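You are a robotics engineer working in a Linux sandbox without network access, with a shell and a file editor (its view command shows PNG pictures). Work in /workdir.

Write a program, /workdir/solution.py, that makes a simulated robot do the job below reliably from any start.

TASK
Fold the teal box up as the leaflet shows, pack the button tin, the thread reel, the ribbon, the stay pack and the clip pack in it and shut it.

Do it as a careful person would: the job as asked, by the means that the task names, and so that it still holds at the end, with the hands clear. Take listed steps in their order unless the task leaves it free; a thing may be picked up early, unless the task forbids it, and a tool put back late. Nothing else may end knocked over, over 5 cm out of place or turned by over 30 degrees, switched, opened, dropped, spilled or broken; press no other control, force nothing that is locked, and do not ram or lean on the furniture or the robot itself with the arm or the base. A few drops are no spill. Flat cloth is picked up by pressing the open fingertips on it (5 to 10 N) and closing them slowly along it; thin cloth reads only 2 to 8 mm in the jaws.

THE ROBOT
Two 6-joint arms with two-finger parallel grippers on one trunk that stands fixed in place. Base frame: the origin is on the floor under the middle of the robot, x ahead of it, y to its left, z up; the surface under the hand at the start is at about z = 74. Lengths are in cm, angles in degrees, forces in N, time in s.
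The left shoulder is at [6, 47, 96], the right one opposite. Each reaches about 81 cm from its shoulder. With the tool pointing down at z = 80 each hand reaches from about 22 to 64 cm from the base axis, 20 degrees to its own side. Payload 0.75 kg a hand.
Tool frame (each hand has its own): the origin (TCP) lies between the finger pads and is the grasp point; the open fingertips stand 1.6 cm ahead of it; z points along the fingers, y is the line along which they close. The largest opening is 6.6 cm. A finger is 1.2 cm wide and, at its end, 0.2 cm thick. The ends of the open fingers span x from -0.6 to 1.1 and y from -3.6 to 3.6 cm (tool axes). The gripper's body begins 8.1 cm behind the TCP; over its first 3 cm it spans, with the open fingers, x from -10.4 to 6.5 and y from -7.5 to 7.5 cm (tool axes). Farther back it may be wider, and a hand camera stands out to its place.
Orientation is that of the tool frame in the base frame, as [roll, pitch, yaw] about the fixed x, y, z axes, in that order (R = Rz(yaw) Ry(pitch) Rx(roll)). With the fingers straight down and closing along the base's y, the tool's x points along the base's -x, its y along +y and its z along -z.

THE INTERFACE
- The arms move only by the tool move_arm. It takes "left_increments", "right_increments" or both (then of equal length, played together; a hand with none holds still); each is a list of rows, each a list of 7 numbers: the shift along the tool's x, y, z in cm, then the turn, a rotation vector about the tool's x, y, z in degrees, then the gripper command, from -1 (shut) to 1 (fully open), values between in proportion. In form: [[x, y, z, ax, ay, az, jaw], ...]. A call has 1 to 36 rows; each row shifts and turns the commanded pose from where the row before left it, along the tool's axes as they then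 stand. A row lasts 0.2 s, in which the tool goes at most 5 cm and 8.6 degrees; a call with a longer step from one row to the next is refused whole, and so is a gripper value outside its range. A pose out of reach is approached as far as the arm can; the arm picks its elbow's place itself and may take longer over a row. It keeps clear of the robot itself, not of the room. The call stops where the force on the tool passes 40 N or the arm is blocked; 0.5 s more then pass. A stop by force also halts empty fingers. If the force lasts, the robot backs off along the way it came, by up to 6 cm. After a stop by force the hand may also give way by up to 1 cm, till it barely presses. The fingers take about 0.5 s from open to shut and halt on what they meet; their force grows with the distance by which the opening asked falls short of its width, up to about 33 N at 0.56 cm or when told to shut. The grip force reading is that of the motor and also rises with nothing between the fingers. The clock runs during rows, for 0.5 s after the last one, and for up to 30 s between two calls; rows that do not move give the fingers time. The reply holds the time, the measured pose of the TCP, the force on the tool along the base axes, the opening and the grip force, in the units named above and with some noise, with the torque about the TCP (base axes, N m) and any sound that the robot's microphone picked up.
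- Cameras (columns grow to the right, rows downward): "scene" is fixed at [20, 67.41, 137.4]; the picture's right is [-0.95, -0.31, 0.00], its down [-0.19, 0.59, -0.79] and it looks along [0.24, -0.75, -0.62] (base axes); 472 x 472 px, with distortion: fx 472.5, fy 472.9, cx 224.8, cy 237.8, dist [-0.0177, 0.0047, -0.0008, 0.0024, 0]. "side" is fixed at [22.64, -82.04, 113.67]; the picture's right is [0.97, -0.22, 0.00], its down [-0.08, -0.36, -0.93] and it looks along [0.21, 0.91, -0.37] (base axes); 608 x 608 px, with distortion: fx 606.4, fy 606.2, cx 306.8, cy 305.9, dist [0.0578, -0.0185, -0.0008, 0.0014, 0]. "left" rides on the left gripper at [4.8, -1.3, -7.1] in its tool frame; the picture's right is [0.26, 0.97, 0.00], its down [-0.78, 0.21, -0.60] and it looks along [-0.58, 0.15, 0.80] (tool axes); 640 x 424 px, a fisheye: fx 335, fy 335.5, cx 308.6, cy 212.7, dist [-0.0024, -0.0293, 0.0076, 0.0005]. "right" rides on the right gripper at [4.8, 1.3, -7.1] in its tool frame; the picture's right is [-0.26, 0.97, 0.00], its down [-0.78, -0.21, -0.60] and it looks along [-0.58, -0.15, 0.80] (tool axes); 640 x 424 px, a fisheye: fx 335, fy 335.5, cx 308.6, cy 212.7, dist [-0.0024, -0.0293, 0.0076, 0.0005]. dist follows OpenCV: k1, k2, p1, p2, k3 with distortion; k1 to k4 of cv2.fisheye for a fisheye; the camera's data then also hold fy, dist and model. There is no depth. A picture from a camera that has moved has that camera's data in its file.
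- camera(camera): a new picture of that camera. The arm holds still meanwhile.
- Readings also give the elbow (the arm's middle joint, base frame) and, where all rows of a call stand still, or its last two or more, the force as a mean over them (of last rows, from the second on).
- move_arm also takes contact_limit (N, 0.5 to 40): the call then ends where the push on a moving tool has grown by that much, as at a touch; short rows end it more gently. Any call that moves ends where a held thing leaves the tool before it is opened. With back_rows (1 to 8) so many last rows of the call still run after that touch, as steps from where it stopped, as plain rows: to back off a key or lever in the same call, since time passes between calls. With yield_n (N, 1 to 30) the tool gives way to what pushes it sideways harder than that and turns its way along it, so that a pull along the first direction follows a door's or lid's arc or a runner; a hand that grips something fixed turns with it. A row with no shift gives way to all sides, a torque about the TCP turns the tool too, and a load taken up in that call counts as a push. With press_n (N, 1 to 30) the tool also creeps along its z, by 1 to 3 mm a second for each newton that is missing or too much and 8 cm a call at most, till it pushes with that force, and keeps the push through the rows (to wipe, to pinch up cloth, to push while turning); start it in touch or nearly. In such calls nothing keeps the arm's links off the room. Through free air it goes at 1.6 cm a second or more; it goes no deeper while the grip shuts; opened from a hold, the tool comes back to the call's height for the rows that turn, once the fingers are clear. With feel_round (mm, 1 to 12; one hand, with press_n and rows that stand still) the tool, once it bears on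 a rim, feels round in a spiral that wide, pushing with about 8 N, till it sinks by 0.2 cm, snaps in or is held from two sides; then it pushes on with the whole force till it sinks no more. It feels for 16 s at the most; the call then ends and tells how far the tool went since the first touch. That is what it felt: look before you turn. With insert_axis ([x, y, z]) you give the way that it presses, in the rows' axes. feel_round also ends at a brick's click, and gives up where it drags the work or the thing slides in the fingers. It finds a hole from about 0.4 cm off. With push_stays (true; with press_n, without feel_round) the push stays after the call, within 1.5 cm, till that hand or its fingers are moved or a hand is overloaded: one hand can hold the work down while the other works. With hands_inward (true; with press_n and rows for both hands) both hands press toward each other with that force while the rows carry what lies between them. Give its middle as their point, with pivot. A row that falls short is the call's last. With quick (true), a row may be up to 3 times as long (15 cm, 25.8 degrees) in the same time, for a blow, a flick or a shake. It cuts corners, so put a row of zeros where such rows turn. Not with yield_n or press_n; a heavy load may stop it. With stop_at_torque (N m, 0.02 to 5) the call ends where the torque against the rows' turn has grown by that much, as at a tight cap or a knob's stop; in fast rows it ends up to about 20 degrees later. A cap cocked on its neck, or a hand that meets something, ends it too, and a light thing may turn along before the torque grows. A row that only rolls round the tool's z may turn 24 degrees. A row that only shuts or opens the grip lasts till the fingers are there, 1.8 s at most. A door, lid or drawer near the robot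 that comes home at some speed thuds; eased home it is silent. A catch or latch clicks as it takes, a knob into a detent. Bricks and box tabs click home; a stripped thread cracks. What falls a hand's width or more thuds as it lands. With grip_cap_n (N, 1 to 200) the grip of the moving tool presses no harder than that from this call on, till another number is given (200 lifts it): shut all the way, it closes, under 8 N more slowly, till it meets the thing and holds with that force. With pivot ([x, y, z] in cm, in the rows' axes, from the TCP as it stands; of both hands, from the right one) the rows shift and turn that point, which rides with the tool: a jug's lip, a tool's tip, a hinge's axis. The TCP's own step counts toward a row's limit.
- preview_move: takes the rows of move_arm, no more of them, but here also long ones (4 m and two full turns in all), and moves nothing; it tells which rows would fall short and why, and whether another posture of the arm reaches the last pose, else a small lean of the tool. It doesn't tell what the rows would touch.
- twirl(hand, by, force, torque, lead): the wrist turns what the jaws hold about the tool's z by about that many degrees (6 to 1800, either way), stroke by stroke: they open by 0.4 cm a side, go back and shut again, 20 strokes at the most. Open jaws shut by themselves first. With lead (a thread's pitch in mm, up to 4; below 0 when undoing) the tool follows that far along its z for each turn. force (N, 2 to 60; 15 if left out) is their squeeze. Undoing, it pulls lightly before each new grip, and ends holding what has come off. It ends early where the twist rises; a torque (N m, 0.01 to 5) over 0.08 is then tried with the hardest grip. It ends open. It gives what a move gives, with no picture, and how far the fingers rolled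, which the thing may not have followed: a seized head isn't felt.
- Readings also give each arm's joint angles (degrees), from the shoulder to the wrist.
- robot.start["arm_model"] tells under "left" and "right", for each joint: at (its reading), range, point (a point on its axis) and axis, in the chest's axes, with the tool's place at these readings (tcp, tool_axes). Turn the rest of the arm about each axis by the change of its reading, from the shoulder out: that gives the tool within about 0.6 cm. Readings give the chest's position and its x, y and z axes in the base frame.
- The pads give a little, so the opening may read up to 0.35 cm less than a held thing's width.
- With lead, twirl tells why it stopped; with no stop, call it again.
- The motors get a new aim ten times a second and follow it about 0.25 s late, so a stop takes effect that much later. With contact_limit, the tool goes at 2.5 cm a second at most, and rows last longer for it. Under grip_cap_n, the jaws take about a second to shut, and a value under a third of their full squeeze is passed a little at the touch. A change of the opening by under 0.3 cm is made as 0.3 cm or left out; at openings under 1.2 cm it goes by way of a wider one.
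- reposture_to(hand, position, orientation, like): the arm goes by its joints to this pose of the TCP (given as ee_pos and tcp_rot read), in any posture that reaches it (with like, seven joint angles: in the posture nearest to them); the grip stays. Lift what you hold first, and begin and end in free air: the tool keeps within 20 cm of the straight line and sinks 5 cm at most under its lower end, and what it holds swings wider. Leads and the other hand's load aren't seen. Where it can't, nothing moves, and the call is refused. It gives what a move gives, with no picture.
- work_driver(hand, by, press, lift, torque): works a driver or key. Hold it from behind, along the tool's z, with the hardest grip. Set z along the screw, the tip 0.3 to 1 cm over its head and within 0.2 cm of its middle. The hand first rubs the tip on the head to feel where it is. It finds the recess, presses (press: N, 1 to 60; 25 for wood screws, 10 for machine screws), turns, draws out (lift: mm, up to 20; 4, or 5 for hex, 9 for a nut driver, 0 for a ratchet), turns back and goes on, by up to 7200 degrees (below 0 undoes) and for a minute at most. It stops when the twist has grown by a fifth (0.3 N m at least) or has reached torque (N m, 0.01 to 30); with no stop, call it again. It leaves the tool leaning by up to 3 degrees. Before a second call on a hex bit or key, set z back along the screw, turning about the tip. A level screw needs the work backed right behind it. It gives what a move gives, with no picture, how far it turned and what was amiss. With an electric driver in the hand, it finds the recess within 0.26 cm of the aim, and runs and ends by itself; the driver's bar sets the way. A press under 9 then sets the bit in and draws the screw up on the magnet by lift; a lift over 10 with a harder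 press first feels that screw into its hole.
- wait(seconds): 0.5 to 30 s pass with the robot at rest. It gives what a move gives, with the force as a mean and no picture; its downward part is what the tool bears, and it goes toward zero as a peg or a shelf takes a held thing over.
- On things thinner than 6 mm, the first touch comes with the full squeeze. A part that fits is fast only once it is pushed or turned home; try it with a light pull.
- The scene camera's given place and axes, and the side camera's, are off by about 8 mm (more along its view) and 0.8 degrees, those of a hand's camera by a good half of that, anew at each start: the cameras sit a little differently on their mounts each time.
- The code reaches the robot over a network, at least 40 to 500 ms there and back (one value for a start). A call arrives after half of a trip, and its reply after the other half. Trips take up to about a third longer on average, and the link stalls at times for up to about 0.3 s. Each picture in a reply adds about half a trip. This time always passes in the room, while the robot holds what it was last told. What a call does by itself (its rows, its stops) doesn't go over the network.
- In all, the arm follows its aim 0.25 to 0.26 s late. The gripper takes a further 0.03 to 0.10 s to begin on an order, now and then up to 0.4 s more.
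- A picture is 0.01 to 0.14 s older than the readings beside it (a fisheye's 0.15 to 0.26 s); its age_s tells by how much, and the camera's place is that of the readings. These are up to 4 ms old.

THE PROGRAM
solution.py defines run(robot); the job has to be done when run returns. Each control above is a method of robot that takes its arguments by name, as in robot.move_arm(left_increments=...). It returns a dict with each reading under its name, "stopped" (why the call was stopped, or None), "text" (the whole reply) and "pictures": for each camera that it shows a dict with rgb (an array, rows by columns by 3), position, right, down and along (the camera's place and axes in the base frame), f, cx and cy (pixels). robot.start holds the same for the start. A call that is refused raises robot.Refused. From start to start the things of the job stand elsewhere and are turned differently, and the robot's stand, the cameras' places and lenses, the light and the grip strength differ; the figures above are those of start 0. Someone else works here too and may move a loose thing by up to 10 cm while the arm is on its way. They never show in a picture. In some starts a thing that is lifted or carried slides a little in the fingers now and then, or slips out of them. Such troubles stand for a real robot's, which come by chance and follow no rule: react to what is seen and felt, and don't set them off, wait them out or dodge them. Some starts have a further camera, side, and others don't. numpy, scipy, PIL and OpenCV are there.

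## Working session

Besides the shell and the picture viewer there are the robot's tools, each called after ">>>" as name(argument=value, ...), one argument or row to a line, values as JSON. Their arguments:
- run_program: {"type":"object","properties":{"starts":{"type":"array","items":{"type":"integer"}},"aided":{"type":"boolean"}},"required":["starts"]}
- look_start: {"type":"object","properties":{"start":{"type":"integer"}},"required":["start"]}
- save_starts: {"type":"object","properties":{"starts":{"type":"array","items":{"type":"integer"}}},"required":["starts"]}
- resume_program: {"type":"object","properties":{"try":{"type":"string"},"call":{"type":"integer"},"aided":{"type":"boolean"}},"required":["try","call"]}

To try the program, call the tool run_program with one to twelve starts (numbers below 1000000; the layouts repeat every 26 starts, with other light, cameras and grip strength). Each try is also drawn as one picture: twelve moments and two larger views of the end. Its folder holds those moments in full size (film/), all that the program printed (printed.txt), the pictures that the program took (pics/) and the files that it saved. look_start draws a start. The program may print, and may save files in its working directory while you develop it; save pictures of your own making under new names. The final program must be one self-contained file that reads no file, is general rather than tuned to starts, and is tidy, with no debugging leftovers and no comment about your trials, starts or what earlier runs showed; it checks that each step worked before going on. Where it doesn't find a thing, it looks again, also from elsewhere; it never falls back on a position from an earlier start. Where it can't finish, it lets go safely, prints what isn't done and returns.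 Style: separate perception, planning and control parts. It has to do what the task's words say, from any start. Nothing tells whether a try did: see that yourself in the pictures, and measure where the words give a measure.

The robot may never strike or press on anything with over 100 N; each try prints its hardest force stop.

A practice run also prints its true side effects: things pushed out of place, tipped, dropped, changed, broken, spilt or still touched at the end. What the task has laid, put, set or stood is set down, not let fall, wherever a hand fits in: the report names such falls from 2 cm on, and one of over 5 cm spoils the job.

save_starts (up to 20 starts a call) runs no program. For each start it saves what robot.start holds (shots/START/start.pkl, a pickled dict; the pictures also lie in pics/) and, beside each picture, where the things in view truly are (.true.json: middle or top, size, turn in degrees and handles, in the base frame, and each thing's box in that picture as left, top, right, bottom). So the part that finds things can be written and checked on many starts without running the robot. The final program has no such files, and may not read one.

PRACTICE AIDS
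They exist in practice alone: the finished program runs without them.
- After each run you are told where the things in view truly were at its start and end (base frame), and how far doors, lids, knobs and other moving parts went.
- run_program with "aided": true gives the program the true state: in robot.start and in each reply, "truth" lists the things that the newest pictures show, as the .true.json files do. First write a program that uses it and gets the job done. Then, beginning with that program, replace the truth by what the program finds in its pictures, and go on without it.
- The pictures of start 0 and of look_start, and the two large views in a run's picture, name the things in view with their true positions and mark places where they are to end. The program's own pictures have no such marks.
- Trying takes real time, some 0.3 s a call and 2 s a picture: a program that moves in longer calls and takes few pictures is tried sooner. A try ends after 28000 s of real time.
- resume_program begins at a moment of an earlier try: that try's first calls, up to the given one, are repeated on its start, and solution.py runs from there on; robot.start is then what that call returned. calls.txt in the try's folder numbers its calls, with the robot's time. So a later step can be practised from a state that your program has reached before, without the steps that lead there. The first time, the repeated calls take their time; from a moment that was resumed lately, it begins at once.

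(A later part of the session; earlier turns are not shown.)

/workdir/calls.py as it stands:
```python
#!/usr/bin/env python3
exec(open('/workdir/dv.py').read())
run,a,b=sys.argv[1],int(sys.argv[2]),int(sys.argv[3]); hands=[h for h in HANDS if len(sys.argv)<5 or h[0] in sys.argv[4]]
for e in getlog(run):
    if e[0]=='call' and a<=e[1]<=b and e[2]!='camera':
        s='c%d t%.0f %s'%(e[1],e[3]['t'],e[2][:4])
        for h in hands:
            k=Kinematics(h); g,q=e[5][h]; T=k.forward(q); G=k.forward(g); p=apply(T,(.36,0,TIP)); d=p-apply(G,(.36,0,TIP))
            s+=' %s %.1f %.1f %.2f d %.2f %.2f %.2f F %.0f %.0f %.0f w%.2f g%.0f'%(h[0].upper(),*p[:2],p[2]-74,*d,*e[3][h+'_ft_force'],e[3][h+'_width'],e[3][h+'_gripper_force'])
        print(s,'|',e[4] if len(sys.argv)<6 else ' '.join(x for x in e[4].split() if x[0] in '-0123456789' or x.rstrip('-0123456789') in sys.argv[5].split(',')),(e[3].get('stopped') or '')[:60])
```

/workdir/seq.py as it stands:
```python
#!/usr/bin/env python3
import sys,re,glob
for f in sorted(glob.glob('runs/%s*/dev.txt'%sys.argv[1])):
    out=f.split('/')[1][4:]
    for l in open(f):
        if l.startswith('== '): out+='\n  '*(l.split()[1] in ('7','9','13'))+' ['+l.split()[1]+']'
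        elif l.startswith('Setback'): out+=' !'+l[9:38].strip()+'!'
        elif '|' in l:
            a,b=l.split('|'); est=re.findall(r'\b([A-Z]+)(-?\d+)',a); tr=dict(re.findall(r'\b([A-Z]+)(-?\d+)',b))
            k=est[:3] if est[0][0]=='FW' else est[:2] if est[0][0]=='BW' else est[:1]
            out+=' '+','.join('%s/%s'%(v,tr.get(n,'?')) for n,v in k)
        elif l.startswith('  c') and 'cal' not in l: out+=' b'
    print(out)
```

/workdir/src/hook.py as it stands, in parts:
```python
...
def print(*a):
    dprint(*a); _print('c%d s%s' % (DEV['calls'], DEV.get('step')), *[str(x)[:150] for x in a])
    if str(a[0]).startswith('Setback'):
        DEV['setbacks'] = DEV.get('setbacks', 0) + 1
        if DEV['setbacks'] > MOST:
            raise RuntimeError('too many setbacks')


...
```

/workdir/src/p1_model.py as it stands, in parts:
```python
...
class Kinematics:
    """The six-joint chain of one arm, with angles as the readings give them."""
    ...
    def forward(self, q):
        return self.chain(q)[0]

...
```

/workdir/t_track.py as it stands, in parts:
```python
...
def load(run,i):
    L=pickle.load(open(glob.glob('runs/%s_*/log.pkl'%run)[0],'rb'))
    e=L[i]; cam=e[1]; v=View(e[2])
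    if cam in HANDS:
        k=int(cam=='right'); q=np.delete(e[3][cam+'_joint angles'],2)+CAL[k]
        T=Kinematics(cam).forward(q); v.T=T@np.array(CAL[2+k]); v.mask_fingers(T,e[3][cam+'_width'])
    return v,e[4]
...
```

>>> run_program(
  starts=[101,102,103,105,106,108],
  aided=true,
)

```text
start 101: the program ran to its end; ended at 1058 s after 510 calls; force stops 1, the hardest at 44 N; side effects: none; picture: runs/067_start101/film.png
truly, at the start (base frame, cm): teal box middle [40.5, 4.7, 74.1], turned 3.0 degrees; button tin middle [37.5, -27.4, 75.9], turned -103.0 degrees; teal box inside top [40.5, 4.9, 74.3], turned 3.0 degrees; thread reel middle [35.6, -35.8, 76.3], turned -103.0 degrees; ribbon middle [45.8, -29.3, 75.7], turned -103.0 degrees; stay pack middle [44.1, -37.6, 75.8], turned -13.0 degrees; clip pack middle [53.6, -33.4, 75.9], turned -103.0 degrees; trim board middle [44.9, -33.4, 74.4], turned -103.0 degrees; teal box left side middle [28.6, 4.2, 74.1], turned to 0.0 degrees (shut 90.0, open 0.0); teal box left front ear middle [29.1, -6.0, 74.1], turned to -0.0 degrees (shut 90.0, open 0.0); teal box left back ear middle [28.2, 14.0, 74.1], turned to 0.0 degrees (shut 90.0, open 0.0); teal box front wall middle [41.0, -5.2, 74.1], turned to -0.0 degrees (shut 90.0, open 0.0); teal box wall top middle [41.1, -7.8, 74.1], turned to -0.0 degrees (shut 90.0, open 0.0); teal box back wall middle [40.0, 14.7, 74.1], turned to -0.0 degrees (shut 90.0, open 0.0); teal box inner wall middle [41.2, -10.3, 74.1], turned to 0.0 degrees (shut 90.0, open 0.0); teal box left lid wing middle [28.7, 23.8, 74.1], turned to 0.0 degrees (shut 90.0, open 0.0)
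truly, at the end (base frame, cm): teal box middle [39.9, 2.3, 74.1], turned -3.0 degrees; button tin middle [36.3, 5.7, 75.4], turned -99.0 degrees; thread reel middle [44.4, 0.4, 75.8], turned -84.0 degrees; ribbon middle [43.5, 5.9, 75.2], turned -104.0 degrees; stay pack middle [39.8, 0.3, 75.3], turned 88.0 degrees; clip pack middle [34.9, 0.5, 75.4], turned -93.0 degrees; teal box wall top middle [39.5, -5.0, 78.7], turned to 84.0 degrees (shut 90.0, open 0.0); teal box left front ear middle [32.7, -4.7, 76.4], turned to 89.6 degrees (shut 90.0, open 0.0); teal box front wall middle [39.5, -5.4, 76.4], turned to 89.4 degrees (shut 90.0, open 0.0); teal box lid flap middle [39.5, -4.2, 77.2], turned to 87.7 degrees (shut 90.0, open 0.0); teal box inner wall middle [39.5, -4.7, 76.5], turned to 95.0 degrees (shut 90.0, open 0.0); teal box right front ear middle [46.3, -5.4, 76.4], turned to 89.6 degrees (shut 90.0, open 0.0); trim board middle [44.9, -33.4, 74.4], turned -103.0 degrees; teal box left lid wing middle [30.8, 3.1, 77.1], turned to 93.2 degrees (shut 90.0, open 0.0); teal box left side middle [30.2, 2.8, 76.4], turned to 89.8 degrees (shut 90.0, open 0.0); teal box lid middle [39.9, 3.0, 78.8], turned to 91.6 degrees (shut 90.0, open 0.0)
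truly, parts that move: teal box left side turns from 90 (shut) to 0 (open) degrees: 0 at the start, 0 to 149.7 on the way, 89.8 at the end; teal box left front ear turns from 90 (shut) to 0 (open) degrees: -0 at the start, -32.2 to 142.1 on the way, 89.6 at the end; teal box left back ear turns from 90 (shut) to 0 (open) degrees: 0 at the start, -32.7 to 142 on the way, 89.4 at the end; teal box front wall turns from 90 (shut) to 0 (open) degrees: -0 at the start, -2.1 to 90.5 on the way, 89.4 at the end; teal box wall top turns from 90 (shut) to 0 (open) degrees: -0 at the start, -0.1 to 97.4 on the way, 84 at the end; teal box back wall turns from 90 (shut) to 0 (open) degrees: -0 at the start, -3 to 90.6 on the way, 87.1 at the end; teal box inner wall turns from 90 (shut) to 0 (open) degrees: 0 at the start, -0.2 to 109.4 on the way, 95 at the end; teal box left lid wing turns from 90 (shut) to 0 (open) degrees: 0 at the start, 0 to 161.2 on the way, 93.2 at the end
c46 s1 Setback: stopped in row 19 (left hand): the force on the tool passed its limit at 44 N (the readings are from after the stop); the commanded pose is n
c507 s19 == end t1046 39.9 2.3 -3.0 FW89 WT84 IW95 FL88 LFE90 LBE89 LW93 RFE90
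c510 s19 real 1752 s

start 102: the program ran to its end; ended at 1047 s after 475 calls; force stops 0; side effects: none; picture: runs/067_start102/film.png
truly, at the start (base frame, cm): teal box middle [48.1, 1.9, 74.1], turned 5.0 degrees; button tin middle [36.8, -23.0, 75.9], turned -106.0 degrees; teal box inside top [48.0, 2.1, 74.3], turned 5.0 degrees; thread reel middle [34.5, -31.3, 76.3], turned -106.0 degrees; ribbon middle [45.0, -25.4, 75.7], turned -106.0 degrees; stay pack middle [42.9, -33.5, 75.8], turned -16.0 degrees; clip pack middle [52.6, -29.8, 75.9], turned -106.0 degrees; trim board middle [43.8, -29.4, 74.4], turned -106.0 degrees; teal box left side middle [36.2, 0.8, 74.1], turned to 0.0 degrees (shut 90.0, open 0.0); teal box left back ear middle [35.3, 10.6, 74.1], turned to 0.0 degrees (shut 90.0, open 0.0); teal box left front ear middle [37.2, -9.4, 74.1], turned to -0.0 degrees (shut 90.0, open 0.0); teal box inner wall middle [49.5, -13.1, 74.1], turned to 0.0 degrees (shut 90.0, open 0.0); teal box left lid wing middle [35.4, 20.4, 74.1], turned to 0.0 degrees (shut 90.0, open 0.0); teal box back wall middle [47.1, 11.8, 74.1], turned to -0.0 degrees (shut 90.0, open 0.0); teal box front wall middle [49.0, -8.0, 74.1], turned to -0.0 degrees (shut 90.0, open 0.0); teal box wall top middle [49.2, -10.6, 74.1], turned to -0.0 degrees (shut 90.0, open 0.0)
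truly, at the end (base frame, cm): teal box middle [39.2, 2.2, 74.1], turned -1.0 degrees; button tin middle [35.5, 5.5, 75.4], turned -101.0 degrees; teal box inside top [39.2, 2.4, 74.3], turned -1.0 degrees; thread reel middle [43.9, 0.3, 75.8], turned -85.0 degrees; ribbon middle [42.5, 5.8, 75.2], turned -105.0 degrees; stay pack middle [38.9, 0.3, 75.3], turned 89.0 degrees; clip pack middle [34.2, 0.2, 75.4], turned -91.0 degrees; teal box wall top middle [39.1, -5.1, 78.7], turned to 82.9 degrees (shut 90.0, open 0.0); teal box left front ear middle [32.3, -5.0, 76.4], turned to 89.6 degrees (shut 90.0, open 0.0); teal box front wall middle [39.1, -5.5, 76.4], turned to 89.4 degrees (shut 90.0, open 0.0); teal box lid flap middle [39.1, -4.3, 77.0], turned to 87.2 degrees (shut 90.0, open 0.0); teal box inner wall middle [39.1, -4.8, 76.5], turned to 96.1 degrees (shut 90.0, open 0.0); trim board middle [43.8, -29.4, 74.4], turned -106.0 degrees; teal box left back ear middle [32.2, 9.7, 76.4], turned to 89.4 degrees (shut 90.0, open 0.0); teal box left lid wing middle [30.0, 2.7, 77.0], turned to 91.5 degrees (shut 90.0, open 0.0); teal box right front ear middle [45.9, -5.2, 76.4], turned to 89.6 degrees (shut 90.0, open 0.0)
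truly, parts that move: teal box left side turns from 90 (shut) to 0 (open) degrees: 0 at the start, 0 to 151.5 on the way, 89.9 at the end; teal box left back ear turns from 90 (shut) to 0 (open) degrees: 0 at the start, -47.1 to 149.7 on the way, 89.4 at the end; teal box left front ear turns from 90 (shut) to 0 (open) degrees: -0 at the start, -47.2 to 149.6 on the way, 89.6 at the end; teal box inner wall turns from 90 (shut) to 0 (open) degrees: 0 at the start, 0 to 107.7 on the way, 96.1 at the end; teal box left lid wing turns from 90 (shut) to 0 (open) degrees: 0 at the start, 0 to 157.8 on the way, 91.5 at the end; teal box back wall turns from 90 (shut) to 0 (open) degrees: -0 at the start, -1.5 to 90.6 on the way, 87.1 at the end; teal box front wall turns from 90 (shut) to 0 (open) degrees: -0 at the start, -2.3 to 89.8 on the way, 89.4 at the end; teal box wall top turns from 90 (shut) to 0 (open) degrees: -0 at the start, -0.1 to 96.7 on the way, 82.9 at the end
c61 s1 Setback: the box has left its place
c472 s19 == end t1034 39.2 2.2 -1.0 FW89 WT83 IW96 FL87 LFE90 LBE89 LW92 RFE90
c475 s19 real 1740 s

start 103: the program ran to its end; ended at 1187 s after 528 calls; force stops 0; side effects: none; picture: runs/067_start103/film.png
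truly, at the start (base frame, cm): teal box middle [41.3, 3.9, 74.1], turned 5.0 degrees; button tin middle [35.1, -26.0, 75.9], turned -89.0 degrees; teal box inside top [41.3, 4.0, 74.3], turned 5.0 degrees; thread reel middle [35.3, -34.6, 76.3], turned -89.0 degrees; ribbon middle [43.6, -25.8, 75.7], turned -89.0 degrees; stay pack middle [44.0, -34.2, 75.8], turned 1.0 degrees; clip pack middle [52.2, -27.8, 75.9], turned -89.0 degrees; teal box left side middle [29.4, 2.9, 74.1], turned to 0.0 degrees (shut 90.0, open 0.0); teal box back wall middle [40.5, 13.7, 74.1], turned to -0.0 degrees (shut 90.0, open 0.0); teal box left back ear middle [28.6, 12.7, 74.1], turned to 0.0 degrees (shut 90.0, open 0.0); teal box front wall middle [42.1, -6.0, 74.1], turned to -0.0 degrees (shut 90.0, open 0.0); teal box left front ear middle [30.3, -7.3, 74.1], turned to -0.0 degrees (shut 90.0, open 0.0); teal box wall top middle [42.3, -8.6, 74.1], turned to -0.0 degrees (shut 90.0, open 0.0); trim board middle [43.7, -30.0, 74.4], turned -89.0 degrees; teal box inner wall middle [42.5, -11.2, 74.1], turned to 0.0 degrees (shut 90.0, open 0.0); teal box right side middle [53.2, 4.8, 74.1], turned to 0.0 degrees (shut 90.0, open 0.0)
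truly, at the end (base frame, cm): teal box middle [40.3, 0.5, 74.1], turned -3.0 degrees; button tin middle [37.0, 4.3, 75.4], turned -83.0 degrees; teal box inside top [40.3, 0.6, 74.3], turned -3.0 degrees; thread reel middle [44.7, -1.7, 75.8], turned -70.0 degrees; ribbon middle [43.8, 4.0, 75.2], turned -96.0 degrees; stay pack middle [40.1, -1.6, 75.3], turned 87.0 degrees; clip pack middle [35.3, -1.3, 75.4], turned -94.0 degrees; teal box wall top middle [39.8, -6.9, 78.7], turned to 82.5 degrees (shut 90.0, open 0.0); teal box left front ear middle [33.0, -6.5, 76.4], turned to 89.6 degrees (shut 90.0, open 0.0); teal box front wall middle [39.8, -7.2, 76.4], turned to 89.4 degrees (shut 90.0, open 0.0); teal box inner wall middle [39.9, -6.5, 76.5], turned to 96.5 degrees (shut 90.0, open 0.0); teal box lid flap middle [39.9, -6.1, 76.8], turned to 86.6 degrees (shut 90.0, open 0.0); trim board middle [43.7, -30.0, 74.4], turned -89.0 degrees; teal box left lid wing middle [31.1, 1.4, 76.9], turned to 90.3 degrees (shut 90.0, open 0.0); teal box left side middle [30.6, 1.0, 76.4], turned to 89.7 degrees (shut 90.0, open 0.0); teal box right front ear middle [46.6, -7.3, 76.4], turned to 89.6 degrees (shut 90.0, open 0.0)
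truly, parts that move: teal box left side turns from 90 (shut) to 0 (open) degrees: 0 at the start, 0 to 151.1 on the way, 89.7 at the end; teal box back wall turns from 90 (shut) to 0 (open) degrees: -0 at the start, -2 to 90.6 on the way, 87.2 at the end; teal box left back ear turns from 90 (shut) to 0 (open) degrees: 0 at the start, -44.6 to 149.3 on the way, 89.4 at the end; teal box front wall turns from 90 (shut) to 0 (open) degrees: -0 at the start, -2.2 to 90 on the way, 89.4 at the end; teal box left front ear turns from 90 (shut) to 0 (open) degrees: -0 at the start, -44.7 to 149.9 on the way, 89.6 at the end; teal box wall top turns from 90 (shut) to 0 (open) degrees: -0 at the start, -0.1 to 96.1 on the way, 82.5 at the end; teal box inner wall turns from 90 (shut) to 0 (open) degrees: 0 at the start, 0 to 109.3 on the way, 96.5 at the end; teal box right side turns from 90 (shut) to 0 (open) degrees: 0 at the start, 0 to 145.8 on the way, 89.4 at the end
c491 s19 Setback: the lid doesn't stay shut
c525 s19 == end t1173 40.3 0.5 -3.0 FW89 WT82 IW96 FL87 LS90 LFE90 LW90 RFE90
c528 s19 real 1990 s

start 105: the program ran to its end; ended at 1065 s after 479 calls; force stops 0; side effects: none; picture: runs/067_start105/film.png
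truly, at the start (base frame, cm): teal box middle [39.9, 4.3, 74.1], turned -2.0 degrees; button tin middle [37.5, -25.7, 75.9], turned -111.0 degrees; teal box inside top [39.9, 4.5, 74.3], turned -2.0 degrees; thread reel middle [34.4, -33.7, 76.3], turned -111.0 degrees; ribbon middle [45.5, -28.7, 75.7], turned -111.0 degrees; stay pack middle [42.6, -36.6, 75.8], turned -21.0 degrees; clip pack middle [52.6, -33.8, 75.9], turned -111.0 degrees; teal box left front ear middle [27.6, -5.4, 74.1], turned to -0.0 degrees (shut 90.0, open 0.0); teal box left side middle [28.0, 4.7, 74.1], turned to 0.0 degrees (shut 90.0, open 0.0); teal box front wall middle [39.5, -5.6, 74.1], turned to -0.0 degrees (shut 90.0, open 0.0); teal box wall top middle [39.4, -8.2, 74.1], turned to -0.0 degrees (shut 90.0, open 0.0); teal box inner wall middle [39.3, -10.8, 74.1], turned to 0.0 degrees (shut 90.0, open 0.0); teal box left back ear middle [28.4, 14.6, 74.1], turned to 0.0 degrees (shut 90.0, open 0.0); teal box back wall middle [40.2, 14.2, 74.1], turned to -0.0 degrees (shut 90.0, open 0.0); teal box right front ear middle [51.4, -6.3, 74.1], turned to -0.0 degrees (shut 90.0, open 0.0); teal box right side middle [51.8, 3.8, 74.1], turned to 0.0 degrees (shut 90.0, open 0.0)
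truly, at the end (base frame, cm): teal box middle [39.9, 1.8, 74.1], turned 0.0 degrees; button tin middle [36.3, 5.2, 75.4], turned -106.0 degrees; teal box inside top [39.9, 2.0, 74.3], turned 0.0 degrees; thread reel middle [44.3, -0.2, 75.8], turned -90.0 degrees; ribbon middle [43.2, 5.4, 75.2], turned -110.0 degrees; stay pack middle [39.8, -0.6, 75.3], turned -91.0 degrees; clip pack middle [34.7, -0.6, 75.4], turned -90.0 degrees; teal box left front ear middle [33.1, -5.5, 76.4], turned to 89.6 degrees (shut 90.0, open 0.0); teal box wall top middle [39.9, -5.5, 78.7], turned to 84.6 degrees (shut 90.0, open 0.0); teal box lid flap middle [39.9, -4.7, 78.0], turned to 89.6 degrees (shut 90.0, open 0.0); teal box front wall middle [39.9, -5.9, 76.4], turned to 89.4 degrees (shut 90.0, open 0.0); teal box inner wall middle [39.9, -5.1, 76.5], turned to 94.5 degrees (shut 90.0, open 0.0); teal box left back ear middle [32.9, 9.2, 76.4], turned to 89.3 degrees (shut 90.0, open 0.0); trim board middle [43.9, -32.6, 74.4], turned -111.0 degrees; teal box left lid wing middle [30.8, 2.2, 77.6], turned to 91.7 degrees (shut 90.0, open 0.0); teal box left side middle [30.3, 1.9, 76.4], turned to 89.9 degrees (shut 90.0, open 0.0)
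truly, parts that move: teal box left front ear turns from 90 (shut) to 0 (open) degrees: -0 at the start, -31.4 to 142.4 on the way, 89.6 at the end; teal box left side turns from 90 (shut) to 0 (open) degrees: 0 at the start, 0 to 149.5 on the way, 89.9 at the end; teal box front wall turns from 90 (shut) to 0 (open) degrees: -0 at the start, -2.1 to 89.7 on the way, 89.4 at the end; teal box wall top turns from 90 (shut) to 0 (open) degrees: -0 at the start, -0.1 to 97.4 on the way, 84.6 at the end; teal box inner wall turns from 90 (shut) to 0 (open) degrees: 0 at the start, 0 to 104.1 on the way, 94.5 at the end; teal box left back ear turns from 90 (shut) to 0 (open) degrees: 0 at the start, -31.9 to 141.9 on the way, 89.3 at the end; teal box back wall turns from 90 (shut) to 0 (open) degrees: -0 at the start, -1.8 to 90.6 on the way, 86.8 at the end; teal box right front ear turns from 90 (shut) to 0 (open) degrees: -0 at the start, -27.8 to 142.6 on the way, 89.6 at the end
c476 s19 == end t1052 39.9 1.8 0.0 FW89 WT85 IW94 FL90 LS90 LFE90 LBE89 LW92
c479 s19 real 1728 s

start 106: the program ran to its end; ended at 1105 s after 488 calls; force stops 0; side effects: none; picture: runs/067_start106/film.png
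truly, at the start (base frame, cm): teal box middle [46.4, 1.4, 74.1], turned -21.0 degrees; button tin middle [38.0, -25.8, 75.9], turned -107.0 degrees; teal box inside top [46.5, 1.6, 74.3], turned -21.0 degrees; thread reel middle [35.5, -34.0, 76.3], turned -107.0 degrees; ribbon middle [46.1, -28.2, 75.7], turned -107.0 degrees; stay pack middle [43.9, -36.3, 75.8], turned -17.0 degrees; clip pack middle [53.6, -32.8, 75.9], turned -107.0 degrees; teal box left front ear middle [31.6, -3.7, 74.1], turned to -0.0 degrees (shut 90.0, open 0.0); teal box left side middle [35.3, 5.8, 74.1], turned to 0.0 degrees (shut 90.0, open 0.0); teal box front wall middle [42.8, -7.8, 74.1], turned to -0.0 degrees (shut 90.0, open 0.0); teal box wall top middle [41.9, -10.2, 74.1], turned to -0.0 degrees (shut 90.0, open 0.0); teal box inner wall middle [40.9, -12.6, 74.1], turned to 0.0 degrees (shut 90.0, open 0.0); teal box left back ear middle [38.9, 14.9, 74.1], turned to 0.0 degrees (shut 90.0, open 0.0); trim board middle [44.9, -32.3, 74.4], turned -107.0 degrees; teal box back wall middle [50.0, 10.7, 74.1], turned to -0.0 degrees (shut 90.0, open 0.0); teal box right front ear middle [53.8, -12.4, 74.1], turned to -0.0 degrees (shut 90.0, open 0.0)
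truly, at the end (base frame, cm): teal box middle [40.0, 3.4, 74.1], turned 0.0 degrees; button tin middle [36.2, 6.7, 75.4], turned -102.0 degrees; teal box inside top [40.0, 3.5, 74.3], turned 0.0 degrees; thread reel middle [44.7, 1.4, 75.8], turned -86.0 degrees; ribbon middle [43.4, 6.9, 75.2], turned -107.0 degrees; stay pack middle [40.0, 1.3, 75.3], turned -90.0 degrees; clip pack middle [35.2, 1.3, 75.4], turned -90.0 degrees; teal box left front ear middle [33.2, -4.0, 76.5], turned to 89.6 degrees (shut 90.0, open 0.0); teal box wall top middle [40.0, -4.0, 78.7], turned to 82.1 degrees (shut 90.0, open 0.0); teal box front wall middle [40.0, -4.3, 76.4], turned to 89.4 degrees (shut 90.0, open 0.0); teal box lid flap middle [40.0, -3.2, 77.1], turned to 87.6 degrees (shut 90.0, open 0.0); teal box inner wall middle [40.0, -3.6, 76.5], turned to 96.9 degrees (shut 90.0, open 0.0); teal box left back ear middle [32.9, 10.7, 76.4], turned to 89.4 degrees (shut 90.0, open 0.0); trim board middle [44.9, -32.3, 74.4], turned -107.0 degrees; teal box right front ear middle [46.8, -4.0, 76.5], turned to 89.6 degrees (shut 90.0, open 0.0); teal box left lid wing middle [30.9, 3.8, 77.1], turned to 91.7 degrees (shut 90.0, open 0.0)
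truly, parts that move: teal box left front ear turns from 90 (shut) to 0 (open) degrees: -0 at the start, -30.1 to 142.2 on the way, 89.6 at the end; teal box left side turns from 90 (shut) to 0 (open) degrees: 0 at the start, 0 to 147.3 on the way, 88.8 at the end; teal box front wall turns from 90 (shut) to 0 (open) degrees: -0 at the start, -2.8 to 89.9 on the way, 89.4 at the end; teal box wall top turns from 90 (shut) to 0 (open) degrees: -0 at the start, -0.1 to 97.3 on the way, 82.1 at the end; teal box inner wall turns from 90 (shut) to 0 (open) degrees: 0 at the start, 0 to 109 on the way, 96.9 at the end; teal box left back ear turns from 90 (shut) to 0 (open) degrees: 0 at the start, -30 to 141.7 on the way, 89.4 at the end; teal box back wall turns from 90 (shut) to 0 (open) degrees: -0 at the start, -3.1 to 90.6 on the way, 87.1 at the end; teal box right front ear turns from 90 (shut) to 0 (open) degrees: -0 at the start, -22.3 to 134.2 on the way, 89.6 at the end
c226 s8 Setback: the inner wall doesn't lie against the front wall
c485 s19 == end t1091 40.0 3.4 0.0 FW89 WT82 IW97 FL88 LFE90 LBE89 LW92 RFE90
c488 s19 real 1793 s

start 108: the program ran to its end; ended at 1034 s after 477 calls; force stops 0; side effects: none; picture: runs/067_start108/film.png
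truly, at the start (base frame, cm): teal box middle [42.2, 3.8, 74.1], turned 17.0 degrees; button tin middle [41.8, -24.3, 75.9], turned -82.0 degrees; teal box inside top [42.1, 3.9, 74.3], turned 17.0 degrees; thread reel middle [42.9, -32.8, 76.3], turned -82.0 degrees; ribbon middle [50.2, -23.2, 75.7], turned -82.0 degrees; stay pack middle [51.5, -31.5, 75.8], turned 8.0 degrees; clip pack middle [58.9, -24.2, 75.9], turned -82.0 degrees; teal box left side middle [30.8, 0.2, 74.1], turned to 0.0 degrees (shut 90.0, open 0.0); teal box left back ear middle [27.9, 9.6, 74.1], turned to 0.0 degrees (shut 90.0, open 0.0); teal box left front ear middle [33.9, -9.5, 74.1], turned to -0.0 degrees (shut 90.0, open 0.0); teal box back wall middle [39.2, 13.3, 74.1], turned to -0.0 degrees (shut 90.0, open 0.0); trim board middle [50.8, -27.3, 74.4], turned -82.0 degrees; teal box left lid wing middle [25.9, 19.2, 74.1], turned to 0.0 degrees (shut 90.0, open 0.0); teal box front wall middle [45.2, -5.7, 74.1], turned to -0.0 degrees (shut 90.0, open 0.0); teal box wall top middle [45.9, -8.2, 74.1], turned to -0.0 degrees (shut 90.0, open 0.0); teal box lid middle [36.4, 22.2, 74.1], turned to 0.0 degrees (shut 90.0, open 0.0)
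truly, at the end (base frame, cm): teal box middle [40.0, 2.2, 74.1], turned 1.0 degrees; button tin middle [36.3, 5.2, 75.4], turned -77.0 degrees; teal box inside top [40.0, 2.4, 74.3], turned 1.0 degrees; thread reel middle [44.7, 0.4, 75.8], turned -62.0 degrees; ribbon middle [43.0, 5.8, 75.2], turned -82.0 degrees; stay pack middle [39.9, 0.1, 75.3], turned 91.0 degrees; clip pack middle [35.1, -0.1, 75.4], turned -90.0 degrees; teal box left front ear middle [33.3, -5.2, 76.4], turned to 89.6 degrees (shut 90.0, open 0.0); teal box wall top middle [40.1, -5.1, 78.7], turned to 84.2 degrees (shut 90.0, open 0.0); teal box front wall middle [40.1, -5.5, 76.4], turned to 89.4 degrees (shut 90.0, open 0.0); teal box inner wall middle [40.1, -4.8, 76.5], turned to 94.9 degrees (shut 90.0, open 0.0); teal box lid flap middle [40.1, -4.3, 76.8], turned to 86.6 degrees (shut 90.0, open 0.0); teal box left back ear middle [32.8, 9.5, 76.4], turned to 89.4 degrees (shut 90.0, open 0.0); teal box left side middle [30.4, 2.1, 76.4], turned to 89.8 degrees (shut 90.0, open 0.0); teal box left lid wing middle [30.7, 2.6, 76.9], turned to 87.6 degrees (shut 90.0, open 0.0); teal box right front ear middle [46.9, -5.1, 76.4], turned to 89.6 degrees (shut 90.0, open 0.0)
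truly, parts that move: teal box left side turns from 90 (shut) to 0 (open) degrees: 0 at the start, 0 to 149.2 on the way, 89.8 at the end; teal box left back ear turns from 90 (shut) to 0 (open) degrees: 0 at the start, -36.8 to 141.8 on the way, 89.4 at the end; teal box left front ear turns from 90 (shut) to 0 (open) degrees: -0 at the start, -36.8 to 142.4 on the way, 89.6 at the end; teal box back wall turns from 90 (shut) to 0 (open) degrees: -0 at the start, -1.5 to 90.6 on the way, 87.2 at the end; teal box left lid wing turns from 90 (shut) to 0 (open) degrees: 0 at the start, 0 to 155.7 on the way, 87.6 at the end; teal box front wall turns from 90 (shut) to 0 (open) degrees: -0 at the start, -2.6 to 89.9 on the way, 89.4 at the end; teal box wall top turns from 90 (shut) to 0 (open) degrees: -0 at the start, -0.1 to 97.5 on the way, 84.2 at the end; teal box lid turns from 90 (shut) to 0 (open) degrees: 0 at the start, -0.2 to 92.9 on the way, 92.9 at the end
c474 s19 == end t1021 40.0 2.2 1.0 FW89 WT84 IW95 FL87 LS90 LFE90 LBE89 LW88 RFE90
c477 s19 real 1692 s
```

```bash
cd /workdir; ./seq.py 067 | grep -v '^   \[13\]' | cut -c1-330; for s in 103 105; do echo "### $s";  sed -n '/== 19/,$p' runs/067_start$s/dev.txt | cut -c1-130; done
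```

```text
start101 [0] [1] b b -0/0 8/8 11/15 !stopped in row 19 (left hand)! 31/27 b b 23/27 48/47 76/76 86/86 [2] 0/0 6/7 15/15 24/24 40/43 72/70 84/82 86/86 [3] b b -7/-6 85/86 [4] -12/-12 85/85 [5] b b -12/-12 86/85 [6] b b b -7/-6 86/85
   [7] 0/0 -0/-0 5/4 9/8 6/10 13/11 1/-0,3/0,3/11 43/45,7/1,10/14 [8] b b
   [9] b -1/0 13/9 23/24 62/57 [10] b -0/0 12/8 8/22 31/28 86/86 92/93 [11] b -0/0 17/11 50/48 86/87 95/94 [12] b b -1/0,1/? 26/27,1/?
start102 [0] [1] b b 1/0 12/10 16/22 33/35 76/75 88/87 !the box has left its place! 85/87 b b 87/87 [2] 1/0 9/8 21/19 38/37 75/76 84/85 [3] b b -8/-7 84/85 [4] -21/-21 85/86 [5] b b -21/-20 87/86 [6] b b -7/-7 85/84
   [7] -0/0 2/5 5/9 9/12 9/14 14/14 4/-0,3/0,3/14 43/43,7/1,11/16 [8] b b
   [9] b 5/1 16/12 51/53 [10] 3/0 9/10 15/23 26/36 82/84 92/94 [11] b -1/0 6/12 29/24 85/83 94/92 [12] b b -1/0,2/? 25/27,3/?
start103 [0] [1] b b 1/0 6/7 16/18 28/29 75/74 87/87 [2] b b 0/0 8/7 17/16 29/26 77/76 84/85 [3] b b -7/-6 84/85 [4] -19/-18 86/86 [5] b b -18/-18 87/86 [6] b b b -7/-6 86/84
   [7] 0/0 1/2 6/8 7/9 7/10 10/13 2/-0,4/0,3/13 45/44,7/2,9/15 [8] b b
   [9] b -1/-0 10/10 28/24 59/60 [10] b -0/0 11/13 16/16 18/29 64/62 81/82 92/94 [11] b -1/0 7/14 7/19 19/29 75/74 92/91 [12] b b -2/0,4/? 21/25,4/?
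start105 [0] [1] b b 1/0 8/9 17/18 32/35 73/72 86/86 [2] b b 0/0 9/9 20/20 35/34 70/70 83/84 87/87 [3] b b -11/-10 84/85 [4] -13/-12 86/86 [5] b b -12/-12 87/86 [6] b b b -11/-10 87/86
   [7] 1/0 5/4 5/7 5/8 12/12 2/-0,3/0,3/12 43/44,6/1,8/14 [8] b b
   [9] b -0/1 14/14 32/28 55/55 [10] b 2/0 11/12 23/21 80/82 92/92 [11] b 0/0 7/16 30/28 84/83 93/93 [12] b b -0/0,1/? 16/27,13/?
start106 [0] [1] b b 1/0 15/12 27/30 55/54 76/74 85/85 [2] b b 0/0 10/11 18/19 35/35 68/70 84/84 [3] b b -8/-8 86/85 [4] -13/-12 85/85 [5] b b -13/-12 87/85 [6] b b b -8/-8 86/84
   [7] 0/0 2/3 3/6 4/7 15/12 1/-0,3/0,3/12 47/44,4/1,4/14 [8] b !the inner wall doesn't lie ag! 44/49,45/54,69/48 52/?,41/54,60/48 b
   [9] b 0/1 17/17 57/60 [10] 1/0 16/11 11/23 29/39 80/82 91/93 [11] b 0/1 8/17 49/40 85/83 93/92 [12] b b -1/0,2/? 23/26,5/?
start108 [0] [1] b b 0/0 11/8 18/21 36/34 76/75 86/86 [2] b b 1/0 6/7 12/15 24/25 46/46 77/76 84/84 86/87 [3] b b -9/-9 85/85 [4] -14/-14 85/85 [5] b b -15/-14 87/86 [6] b b -9/-9 86/85
   [7] 1/0 5/4 4/6 4/6 11/11 1/-0,3/0,3/11 47/44,4/1,5/13 [8] b b
   [9] b -1/0 11/9 25/22 61/58 [10] b -0/0 6/9 14/19 29/30 81/83 93/93 [11] b -0/0 9/14 30/30 87/87 [12] b b -0/0,0/? 25/27,2/?
### 103
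== 19 shut the lid c463 t1016
  c465 t1020 #635 87/1 @39.8 2.9 -1 err -0.53 0.47 -0.06 1.4   
  c470 t1030 #642 234/7 @40.4 2.9 -1 err 0.06 0.51 0.10 1.4 BW24 L2 | 
  c479 t1054 #653 105/4 @39.8 2.9 -1 err -0.49 0.49 -0.24 1.5 BW88 L89 | BW90 L64
  c491 t1083 #668 173/6 @40.6 1.8 -1 err 0.23 0.18 -0.22 2.0 BW46 L48 | L45
Setback: the lid doesn't stay shut
  c496 t1097 #676 160/11 @40.6 1.6 -1 err 0.22 -0.01 0.00 1.9 BW43 L51 | L45
  c498 t1110 #680 79/3 @40.0 2.1 -1 err -0.36 0.46 -0.09 2.2   
  c503 t1121 #687 160/0 @40.3 1.9 -1 err -0.07 0.27 -0.03 1.8 BW49 L46 | 
  c512 t1142 #698 108/7 @40.3 1.9 -1 err -0.33 0.49 -0.22 2.1 BW88 L90 | BW90 L65
  c525 t1173 #714 133/35 @40.4 1.0 -2 err 0.12 0.47 0.09 1.1 BW89 L88 | 
== end t1173 40.3 0.5 -3.0 FW89 WT82 IW96 FL87 LS90 LFE90 LW90 RFE90
real 1990 s
### 105
== 19 shut the lid c448 t985
  c450 t989 #616 83/3 @39.9 2.9 1 err 0.14 0.09 -0.10 1.5   
  c455 t1000 #623 197/3 @40.4 2.8 -0 err 0.61 -0.03 -0.02 1.0 BW25 L3 | 
  c464 t1023 #634 99/3 @40.0 2.8 0 err 0.20 0.12 -0.16 1.3 BW90 L79 | BW90 L65
  c476 t1052 #649 146/5 @40.5 1.7 -0 err 0.56 -0.13 -0.05 -0.3 BW82 L93 | 
== end t1052 39.9 1.8 0.0 FW89 WT85 IW94 FL90 LS90 LFE90 LBE89 LW92
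real 1728 s
```

```bash
cd /workdir && for s in 101 102 103 105 106 108; do c=$(grep -E 'BW9[0-9] L[5-7]|BW8[6-9] L[5-7]' runs/067_start$s/dev.txt | head -1 | sed 's/^ *c\([0-9]*\) .*/\1/'); echo "## $s"; ./calls.py 067_start$s $((c+3)) $((c+7)) r BW,L,FL | cut -c1-120; done; ./calls.py 067_start106 221 226 r FW,WT,IW
```

```text
## 101
c497 t1030 move R 39.4 -1.9 6.43 d -0.29 0.62 0.56 F -8 -10 2 w2.84 g4 | 39.9 2.6 -3.0 BW86 L82 FL117 
c498 t1035 move R 39.6 -4.1 4.49 d -0.03 0.22 0.46 F 10 13 -3 w6.00 g0 | 39.9 2.3 -3.0 BW87 L92 FL88 
c499 t1037 move R 39.6 -4.1 4.47 d -0.03 0.21 0.45 F 12 12 -4 w6.03 g0 | 39.9 2.3 -3.0 BW87 L92 FL88 
c500 t1039 move R 39.6 -4.1 10.46 d 0.06 -0.01 -0.01 F 0 1 -6 w6.00 g0 | 39.9 2.3 -3.0 BW87 L92 FL88 
c501 t1040 move R 39.5 -4.7 13.24 d -0.04 -0.64 2.76 F 1 1 -6 w6.61 g0 | 39.9 2.3 -3.0 BW87 L92 FL88 
## 102
c462 t1018 move R 39.7 -2.3 6.25 d -0.09 0.29 0.33 F -8 -12 3 w3.04 g2 | 39.2 2.8 -1.0 BW86 L84 FL94 
c463 t1023 move R 39.8 -4.2 4.35 d 0.02 0.20 0.28 F 8 11 -3 w6.09 g0 | 39.2 2.2 -1.0 BW87 L92 FL87 
c464 t1025 move R 39.8 -4.2 4.32 d 0.03 0.20 0.25 F 10 11 -4 w6.09 g0 | 39.2 2.2 -1.0 BW87 L92 FL87 
c465 t1027 move R 39.8 -4.1 10.29 d 0.02 0.06 -0.03 F 1 1 -7 w6.09 g0 | 39.2 2.2 -1.0 BW87 L92 FL87 
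c466 t1028 move R 39.9 -4.5 13.11 d 0.04 -0.34 2.79 F 2 4 -5 w6.51 g0 | 39.2 2.2 -1.0 BW87 L92 FL87 
## 103
c482 t1067 move R 39.6 -1.8 6.41 d -0.18 0.81 0.67 F 5 3 1 w2.75 g2 | 40.1 2.2 -3.0 BW86 L82 FL120 stopped in row 34 (ri
c483 t1074 move R 40.2 -3.2 6.62 d 0.44 1.15 2.73 F 6 9 8 w6.03 g0 | 40.4 1.5 -3.0 BW86 L80 FL88 
c484 t1075 move R 40.2 -3.2 6.62 d 0.43 1.16 2.73 F 6 7 8 w6.03 g0 | 40.4 1.5 -3.0 BW86 L80 FL88 
c485 t1077 move R 40.4 -2.9 13.84 d 0.20 0.24 1.22 F 0 2 -6 w6.03 g0 | 40.4 1.4 -3.0 BW75 L60 FL69 
c486 t1079 move R 40.4 -3.0 13.92 d 0.19 0.23 1.30 F 1 1 -6 w6.03 g0 | 40.4 1.4 -3.0 BW74 L60 FL69 
## 105
c467 t1036 move R 39.7 -2.0 6.17 d -0.31 0.66 0.35 F 2 1 0 w2.65 g4 | 39.6 2.7 -1.0 BW86 L83 FL111 stopped in row 33 (ri
c468 t1043 move R 40.1 -3.8 5.03 d 0.02 0.63 1.06 F 9 12 -3 w6.10 g0 | 39.9 1.8 0.0 BW87 L88 FL90 
c469 t1044 move R 40.1 -3.8 5.04 d 0.04 0.65 1.07 F 8 10 -3 w6.10 g0 | 39.9 1.8 0.0 BW87 L88 FL90 
c470 t1046 move R 40.2 -3.3 11.79 d 0.07 0.50 0.75 F 2 2 -6 w6.10 g0 | 39.9 1.8 0.0 BW87 L88 FL90 
c471 t1048 move R 40.2 -3.3 11.82 d 0.07 0.50 0.79 F 3 1 -7 w6.10 g0 | 39.9 1.8 0.0 BW87 L88 FL90 
## 106
c475 t1074 move R 39.8 -1.7 6.65 d -0.16 0.53 0.81 F -8 -11 3 w2.77 g5 | 40.0 3.8 0.0 BW86 L82 FL106 
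c476 t1080 move R 39.9 -3.9 4.42 d -0.10 0.13 0.42 F 10 13 -2 w5.95 g1 | 40.0 3.4 0.0 BW87 L92 FL88 
c477 t1081 move R 39.9 -3.9 4.41 d -0.09 0.11 0.41 F 10 12 -3 w5.95 g0 | 40.0 3.4 0.0 BW87 L92 FL88 
c478 t1083 move R 39.9 -3.9 10.58 d -0.00 0.05 0.18 F 1 1 -6 w5.95 g0 | 40.0 3.4 0.0 BW87 L92 FL88 
c479 t1085 move R 39.7 -4.5 13.18 d -0.18 -0.55 2.77 F 1 1 -6 w6.59 g0 | 40.0 3.4 0.0 BW87 L92 FL88 
## 108
c464 t1005 move R 39.8 -2.3 6.42 d -0.16 0.31 0.56 F -8 -11 2 w2.92 g4 | 40.0 2.8 1.0 BW86 L83 FL106 
c465 t1010 move R 39.9 -4.3 4.24 d -0.08 0.04 0.23 F 11 12 -2 w6.06 g0 | 40.0 2.2 1.0 BW87 L93 FL87 
c466 t1012 move R 39.9 -4.3 4.23 d -0.09 0.02 0.22 F 11 12 -4 w6.06 g0 | 40.0 2.2 1.0 BW87 L93 FL87 
c467 t1014 move R 39.9 -4.3 10.26 d 0.06 -0.00 0.03 F 0 1 -7 w6.07 g0 | 40.0 2.2 1.0 BW87 L93 FL87 
c468 t1015 move R 39.9 -4.9 13.12 d 0.06 -0.55 2.88 F 4 5 -5 w6.47 g0 | 40.0 2.2 1.0 BW87 L93 FL87 
c222 t497 move R 31.6 -13.2 9.09 d -0.12 -0.01 -0.27 F 7 8 -5 w6.57 g0 | 38.1 5.8 -18.0 WT1 IW14 
c223 t499 move R 32.5 -11.4 4.36 d 0.14 -0.11 -0.00 F -4 -5 4 w6.57 g0 | 38.1 5.8 -18.0 FW44 WT1 IW14 
c224 t507 move R 35.6 -0.6 1.34 d -0.13 0.07 0.13 F -2 -3 7 w3.38 g2 | 38.1 5.8 -18.0 FW88 WT97 IW46 
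c225 t508 move R 35.6 -0.6 0.92 d -0.14 0.03 0.08 F -4 -7 5 w3.38 g2 | 38.1 5.8 -18.0 FW88 WT97 IW49 
c226 t511 move R 35.4 -1.4 1.62 d 0.01 0.43 0.47 F 11 15 -5 w1.43 g26 | 38.2 5.8 -18.0 FW89 WT74 IW98 
```

```bash
cd /workdir && ./calls.py 067_start101 43 47 l LS | cut -c1-170; python3 - <<'E'
exec(open('/workdir/dv.py').read())
n=0
for d in sorted(glob.glob('runs/06[67]*')):
    C=[e for e in pickle.load(open(d+'/log.pkl','rb')) if e[0]=='call']
    steps=[(int(l.split()[-2][1:]),l.split()[1]) for l in open(d+'/dev.txt') if l.startswith('== ') and 'end' not in l]
    out=[]
    for i,e in enumerate(C):
        s=e[3].get('stopped') or ''
        if 'left the tool' in s:
            if not n: print(s); n=1
            h='left' if 'left hand' in s else 'right'; k=Kinematics(h); g,q=C[i+1][5][h]
            dd=k.forward(q)[:3,3]-k.forward(g)[:3,3]
            out.append('s%s(%.1f,%.1f,%.1f)%s'%([b for a,b in steps if a<e[1]][-1],*dd,'!' if C[i+1][3].get('stopped') else ''))
    print(d[9:],' '.join(out))
E
for s in 101 102 103 105 108; do c=$(grep '== 8' runs/067_start$s/dev.txt | sed 's/.* c\([0-9]*\) .*/\1/'); ./calls.py 067_start$s $((c+9)) $((c+11)) r FW,WT,IW | cut -c1-110; done
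```

```text
c43 t72 move L 32.3 19.8 0.94 d -0.05 0.11 0.08 F 2 -1 4 w6.61 g0 | 44.1 15.7 0.0 LS15 
c44 t73 move L 32.2 19.9 0.13 d -0.13 0.21 -0.12 F 3 -2 26 w6.61 g0 | 44.1 15.7 0.0 LS15 
c45 t74 move L 32.6 19.9 0.14 d -0.17 0.28 -0.13 F -12 3 28 w5.74 g13 | 44.0 15.7 0.0 LS15 
c46 t78 move L 33.1 19.7 2.10 d -0.13 0.08 -6.65 F 2 -1 6 w5.10 g0 | 45.0 15.7 0.0 LS27 stopped in row 19 (left hand): the force on the tool passed 
c47 t81 move L 34.4 20.2 11.98 d 1.24 0.50 3.23 F 1 -2 -7 w6.61 g0 | 45.5 15.6 0.0 LS27 
start13 
stopped in row 26 (left hand): the held thing left the tool; the commanded pose is now the measured one
start16 s1(0.1,-0.3,0.1)
start17 
start18 
start19 
start48 s8(-0.2,-0.2,-0.7)
start101 
start102 
start103 s19(0.4,1.1,2.7)
start105 s19(-0.0,0.6,1.1)
start106 s11(-0.0,-0.3,0.7)
start108 
c255 t526 move R 36.0 -0.1 0.64 d -0.25 -0.07 -0.18 F -7 -10 5 w3.36 g2 | 38.7 5.8 -19.0 FW88 WT97 IW50 
c256 t529 move R 35.7 -1.0 0.89 d -0.12 0.16 -0.06 F 13 20 -10 w0.87 g28 | 38.8 5.9 -18.0 FW90 WT71 IW109 
c257 t534 move R 35.5 -1.2 8.06 d -0.32 -0.02 0.04 F 10 15 -4 w2.23 g0 | 38.8 5.8 -18.0 FW90 WT80 IW99 
c234 t512 move R 36.8 -1.3 0.75 d -0.26 0.02 -0.11 F -2 -3 5 w3.39 g1 | 38.0 4.7 -15.0 FW88 WT96 IW50 
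c235 t516 move R 36.5 -2.3 0.99 d -0.20 0.23 -0.00 F 7 11 -7 w1.05 g29 | 38.1 4.7 -14.0 FW90 WT70 IW108 
c236 t521 move R 36.5 -2.5 8.10 d -0.20 0.03 0.04 F 10 15 -3 w2.20 g0 | 38.1 4.7 -14.0 FW89 WT80 IW99 
c231 t508 move R 36.3 -0.2 0.65 d -0.23 0.01 -0.23 F -4 -5 4 w3.35 g2 | 39.0 5.1 -19.0 FW88 WT96 IW51 
c232 t511 move R 36.0 -1.2 0.95 d -0.12 0.20 -0.06 F 7 11 -7 w0.93 g18 | 39.0 5.2 -19.0 FW90 WT71 IW109 
c233 t516 move R 35.9 -1.5 7.90 d -0.26 -0.12 -0.18 F 6 8 -6 w2.17 g0 | 39.0 5.1 -19.0 FW90 WT78 IW101 
c231 t515 move R 36.1 0.3 0.81 d -0.20 0.07 0.03 F 2 5 5 w3.45 g3 | 38.0 6.0 -17.0 FW88 WT97 IW47 
c232 t517 move R 35.9 -0.6 1.29 d -0.08 0.29 0.24 F 9 16 -7 w1.20 g30 | 38.0 6.0 -17.0 FW89 WT70 IW104 
c233 t523 move R 36.0 -1.1 8.11 d 0.01 -0.16 0.13 F 8 11 -4 w2.20 g0 | 38.0 6.0 -17.0 FW89 WT80 IW99 
c232 t508 move R 37.8 -0.4 0.77 d -0.01 -0.00 -0.02 F -9 -13 8 w3.35 g3 | 39.7 5.9 -14.0 FW89 WT97 IW49 
c233 t511 move R 37.6 -1.4 0.78 d 0.04 0.09 -0.21 F 13 18 -7 w0.88 g25 | 39.8 5.9 -14.0 FW90 WT71 IW109 
c234 t516 move R 37.6 -1.6 7.74 d 0.10 -0.08 -0.24 F 11 15 -5 w2.24 g0 | 39.8 5.9 -14.0 FW90 WT80 IW99 
```

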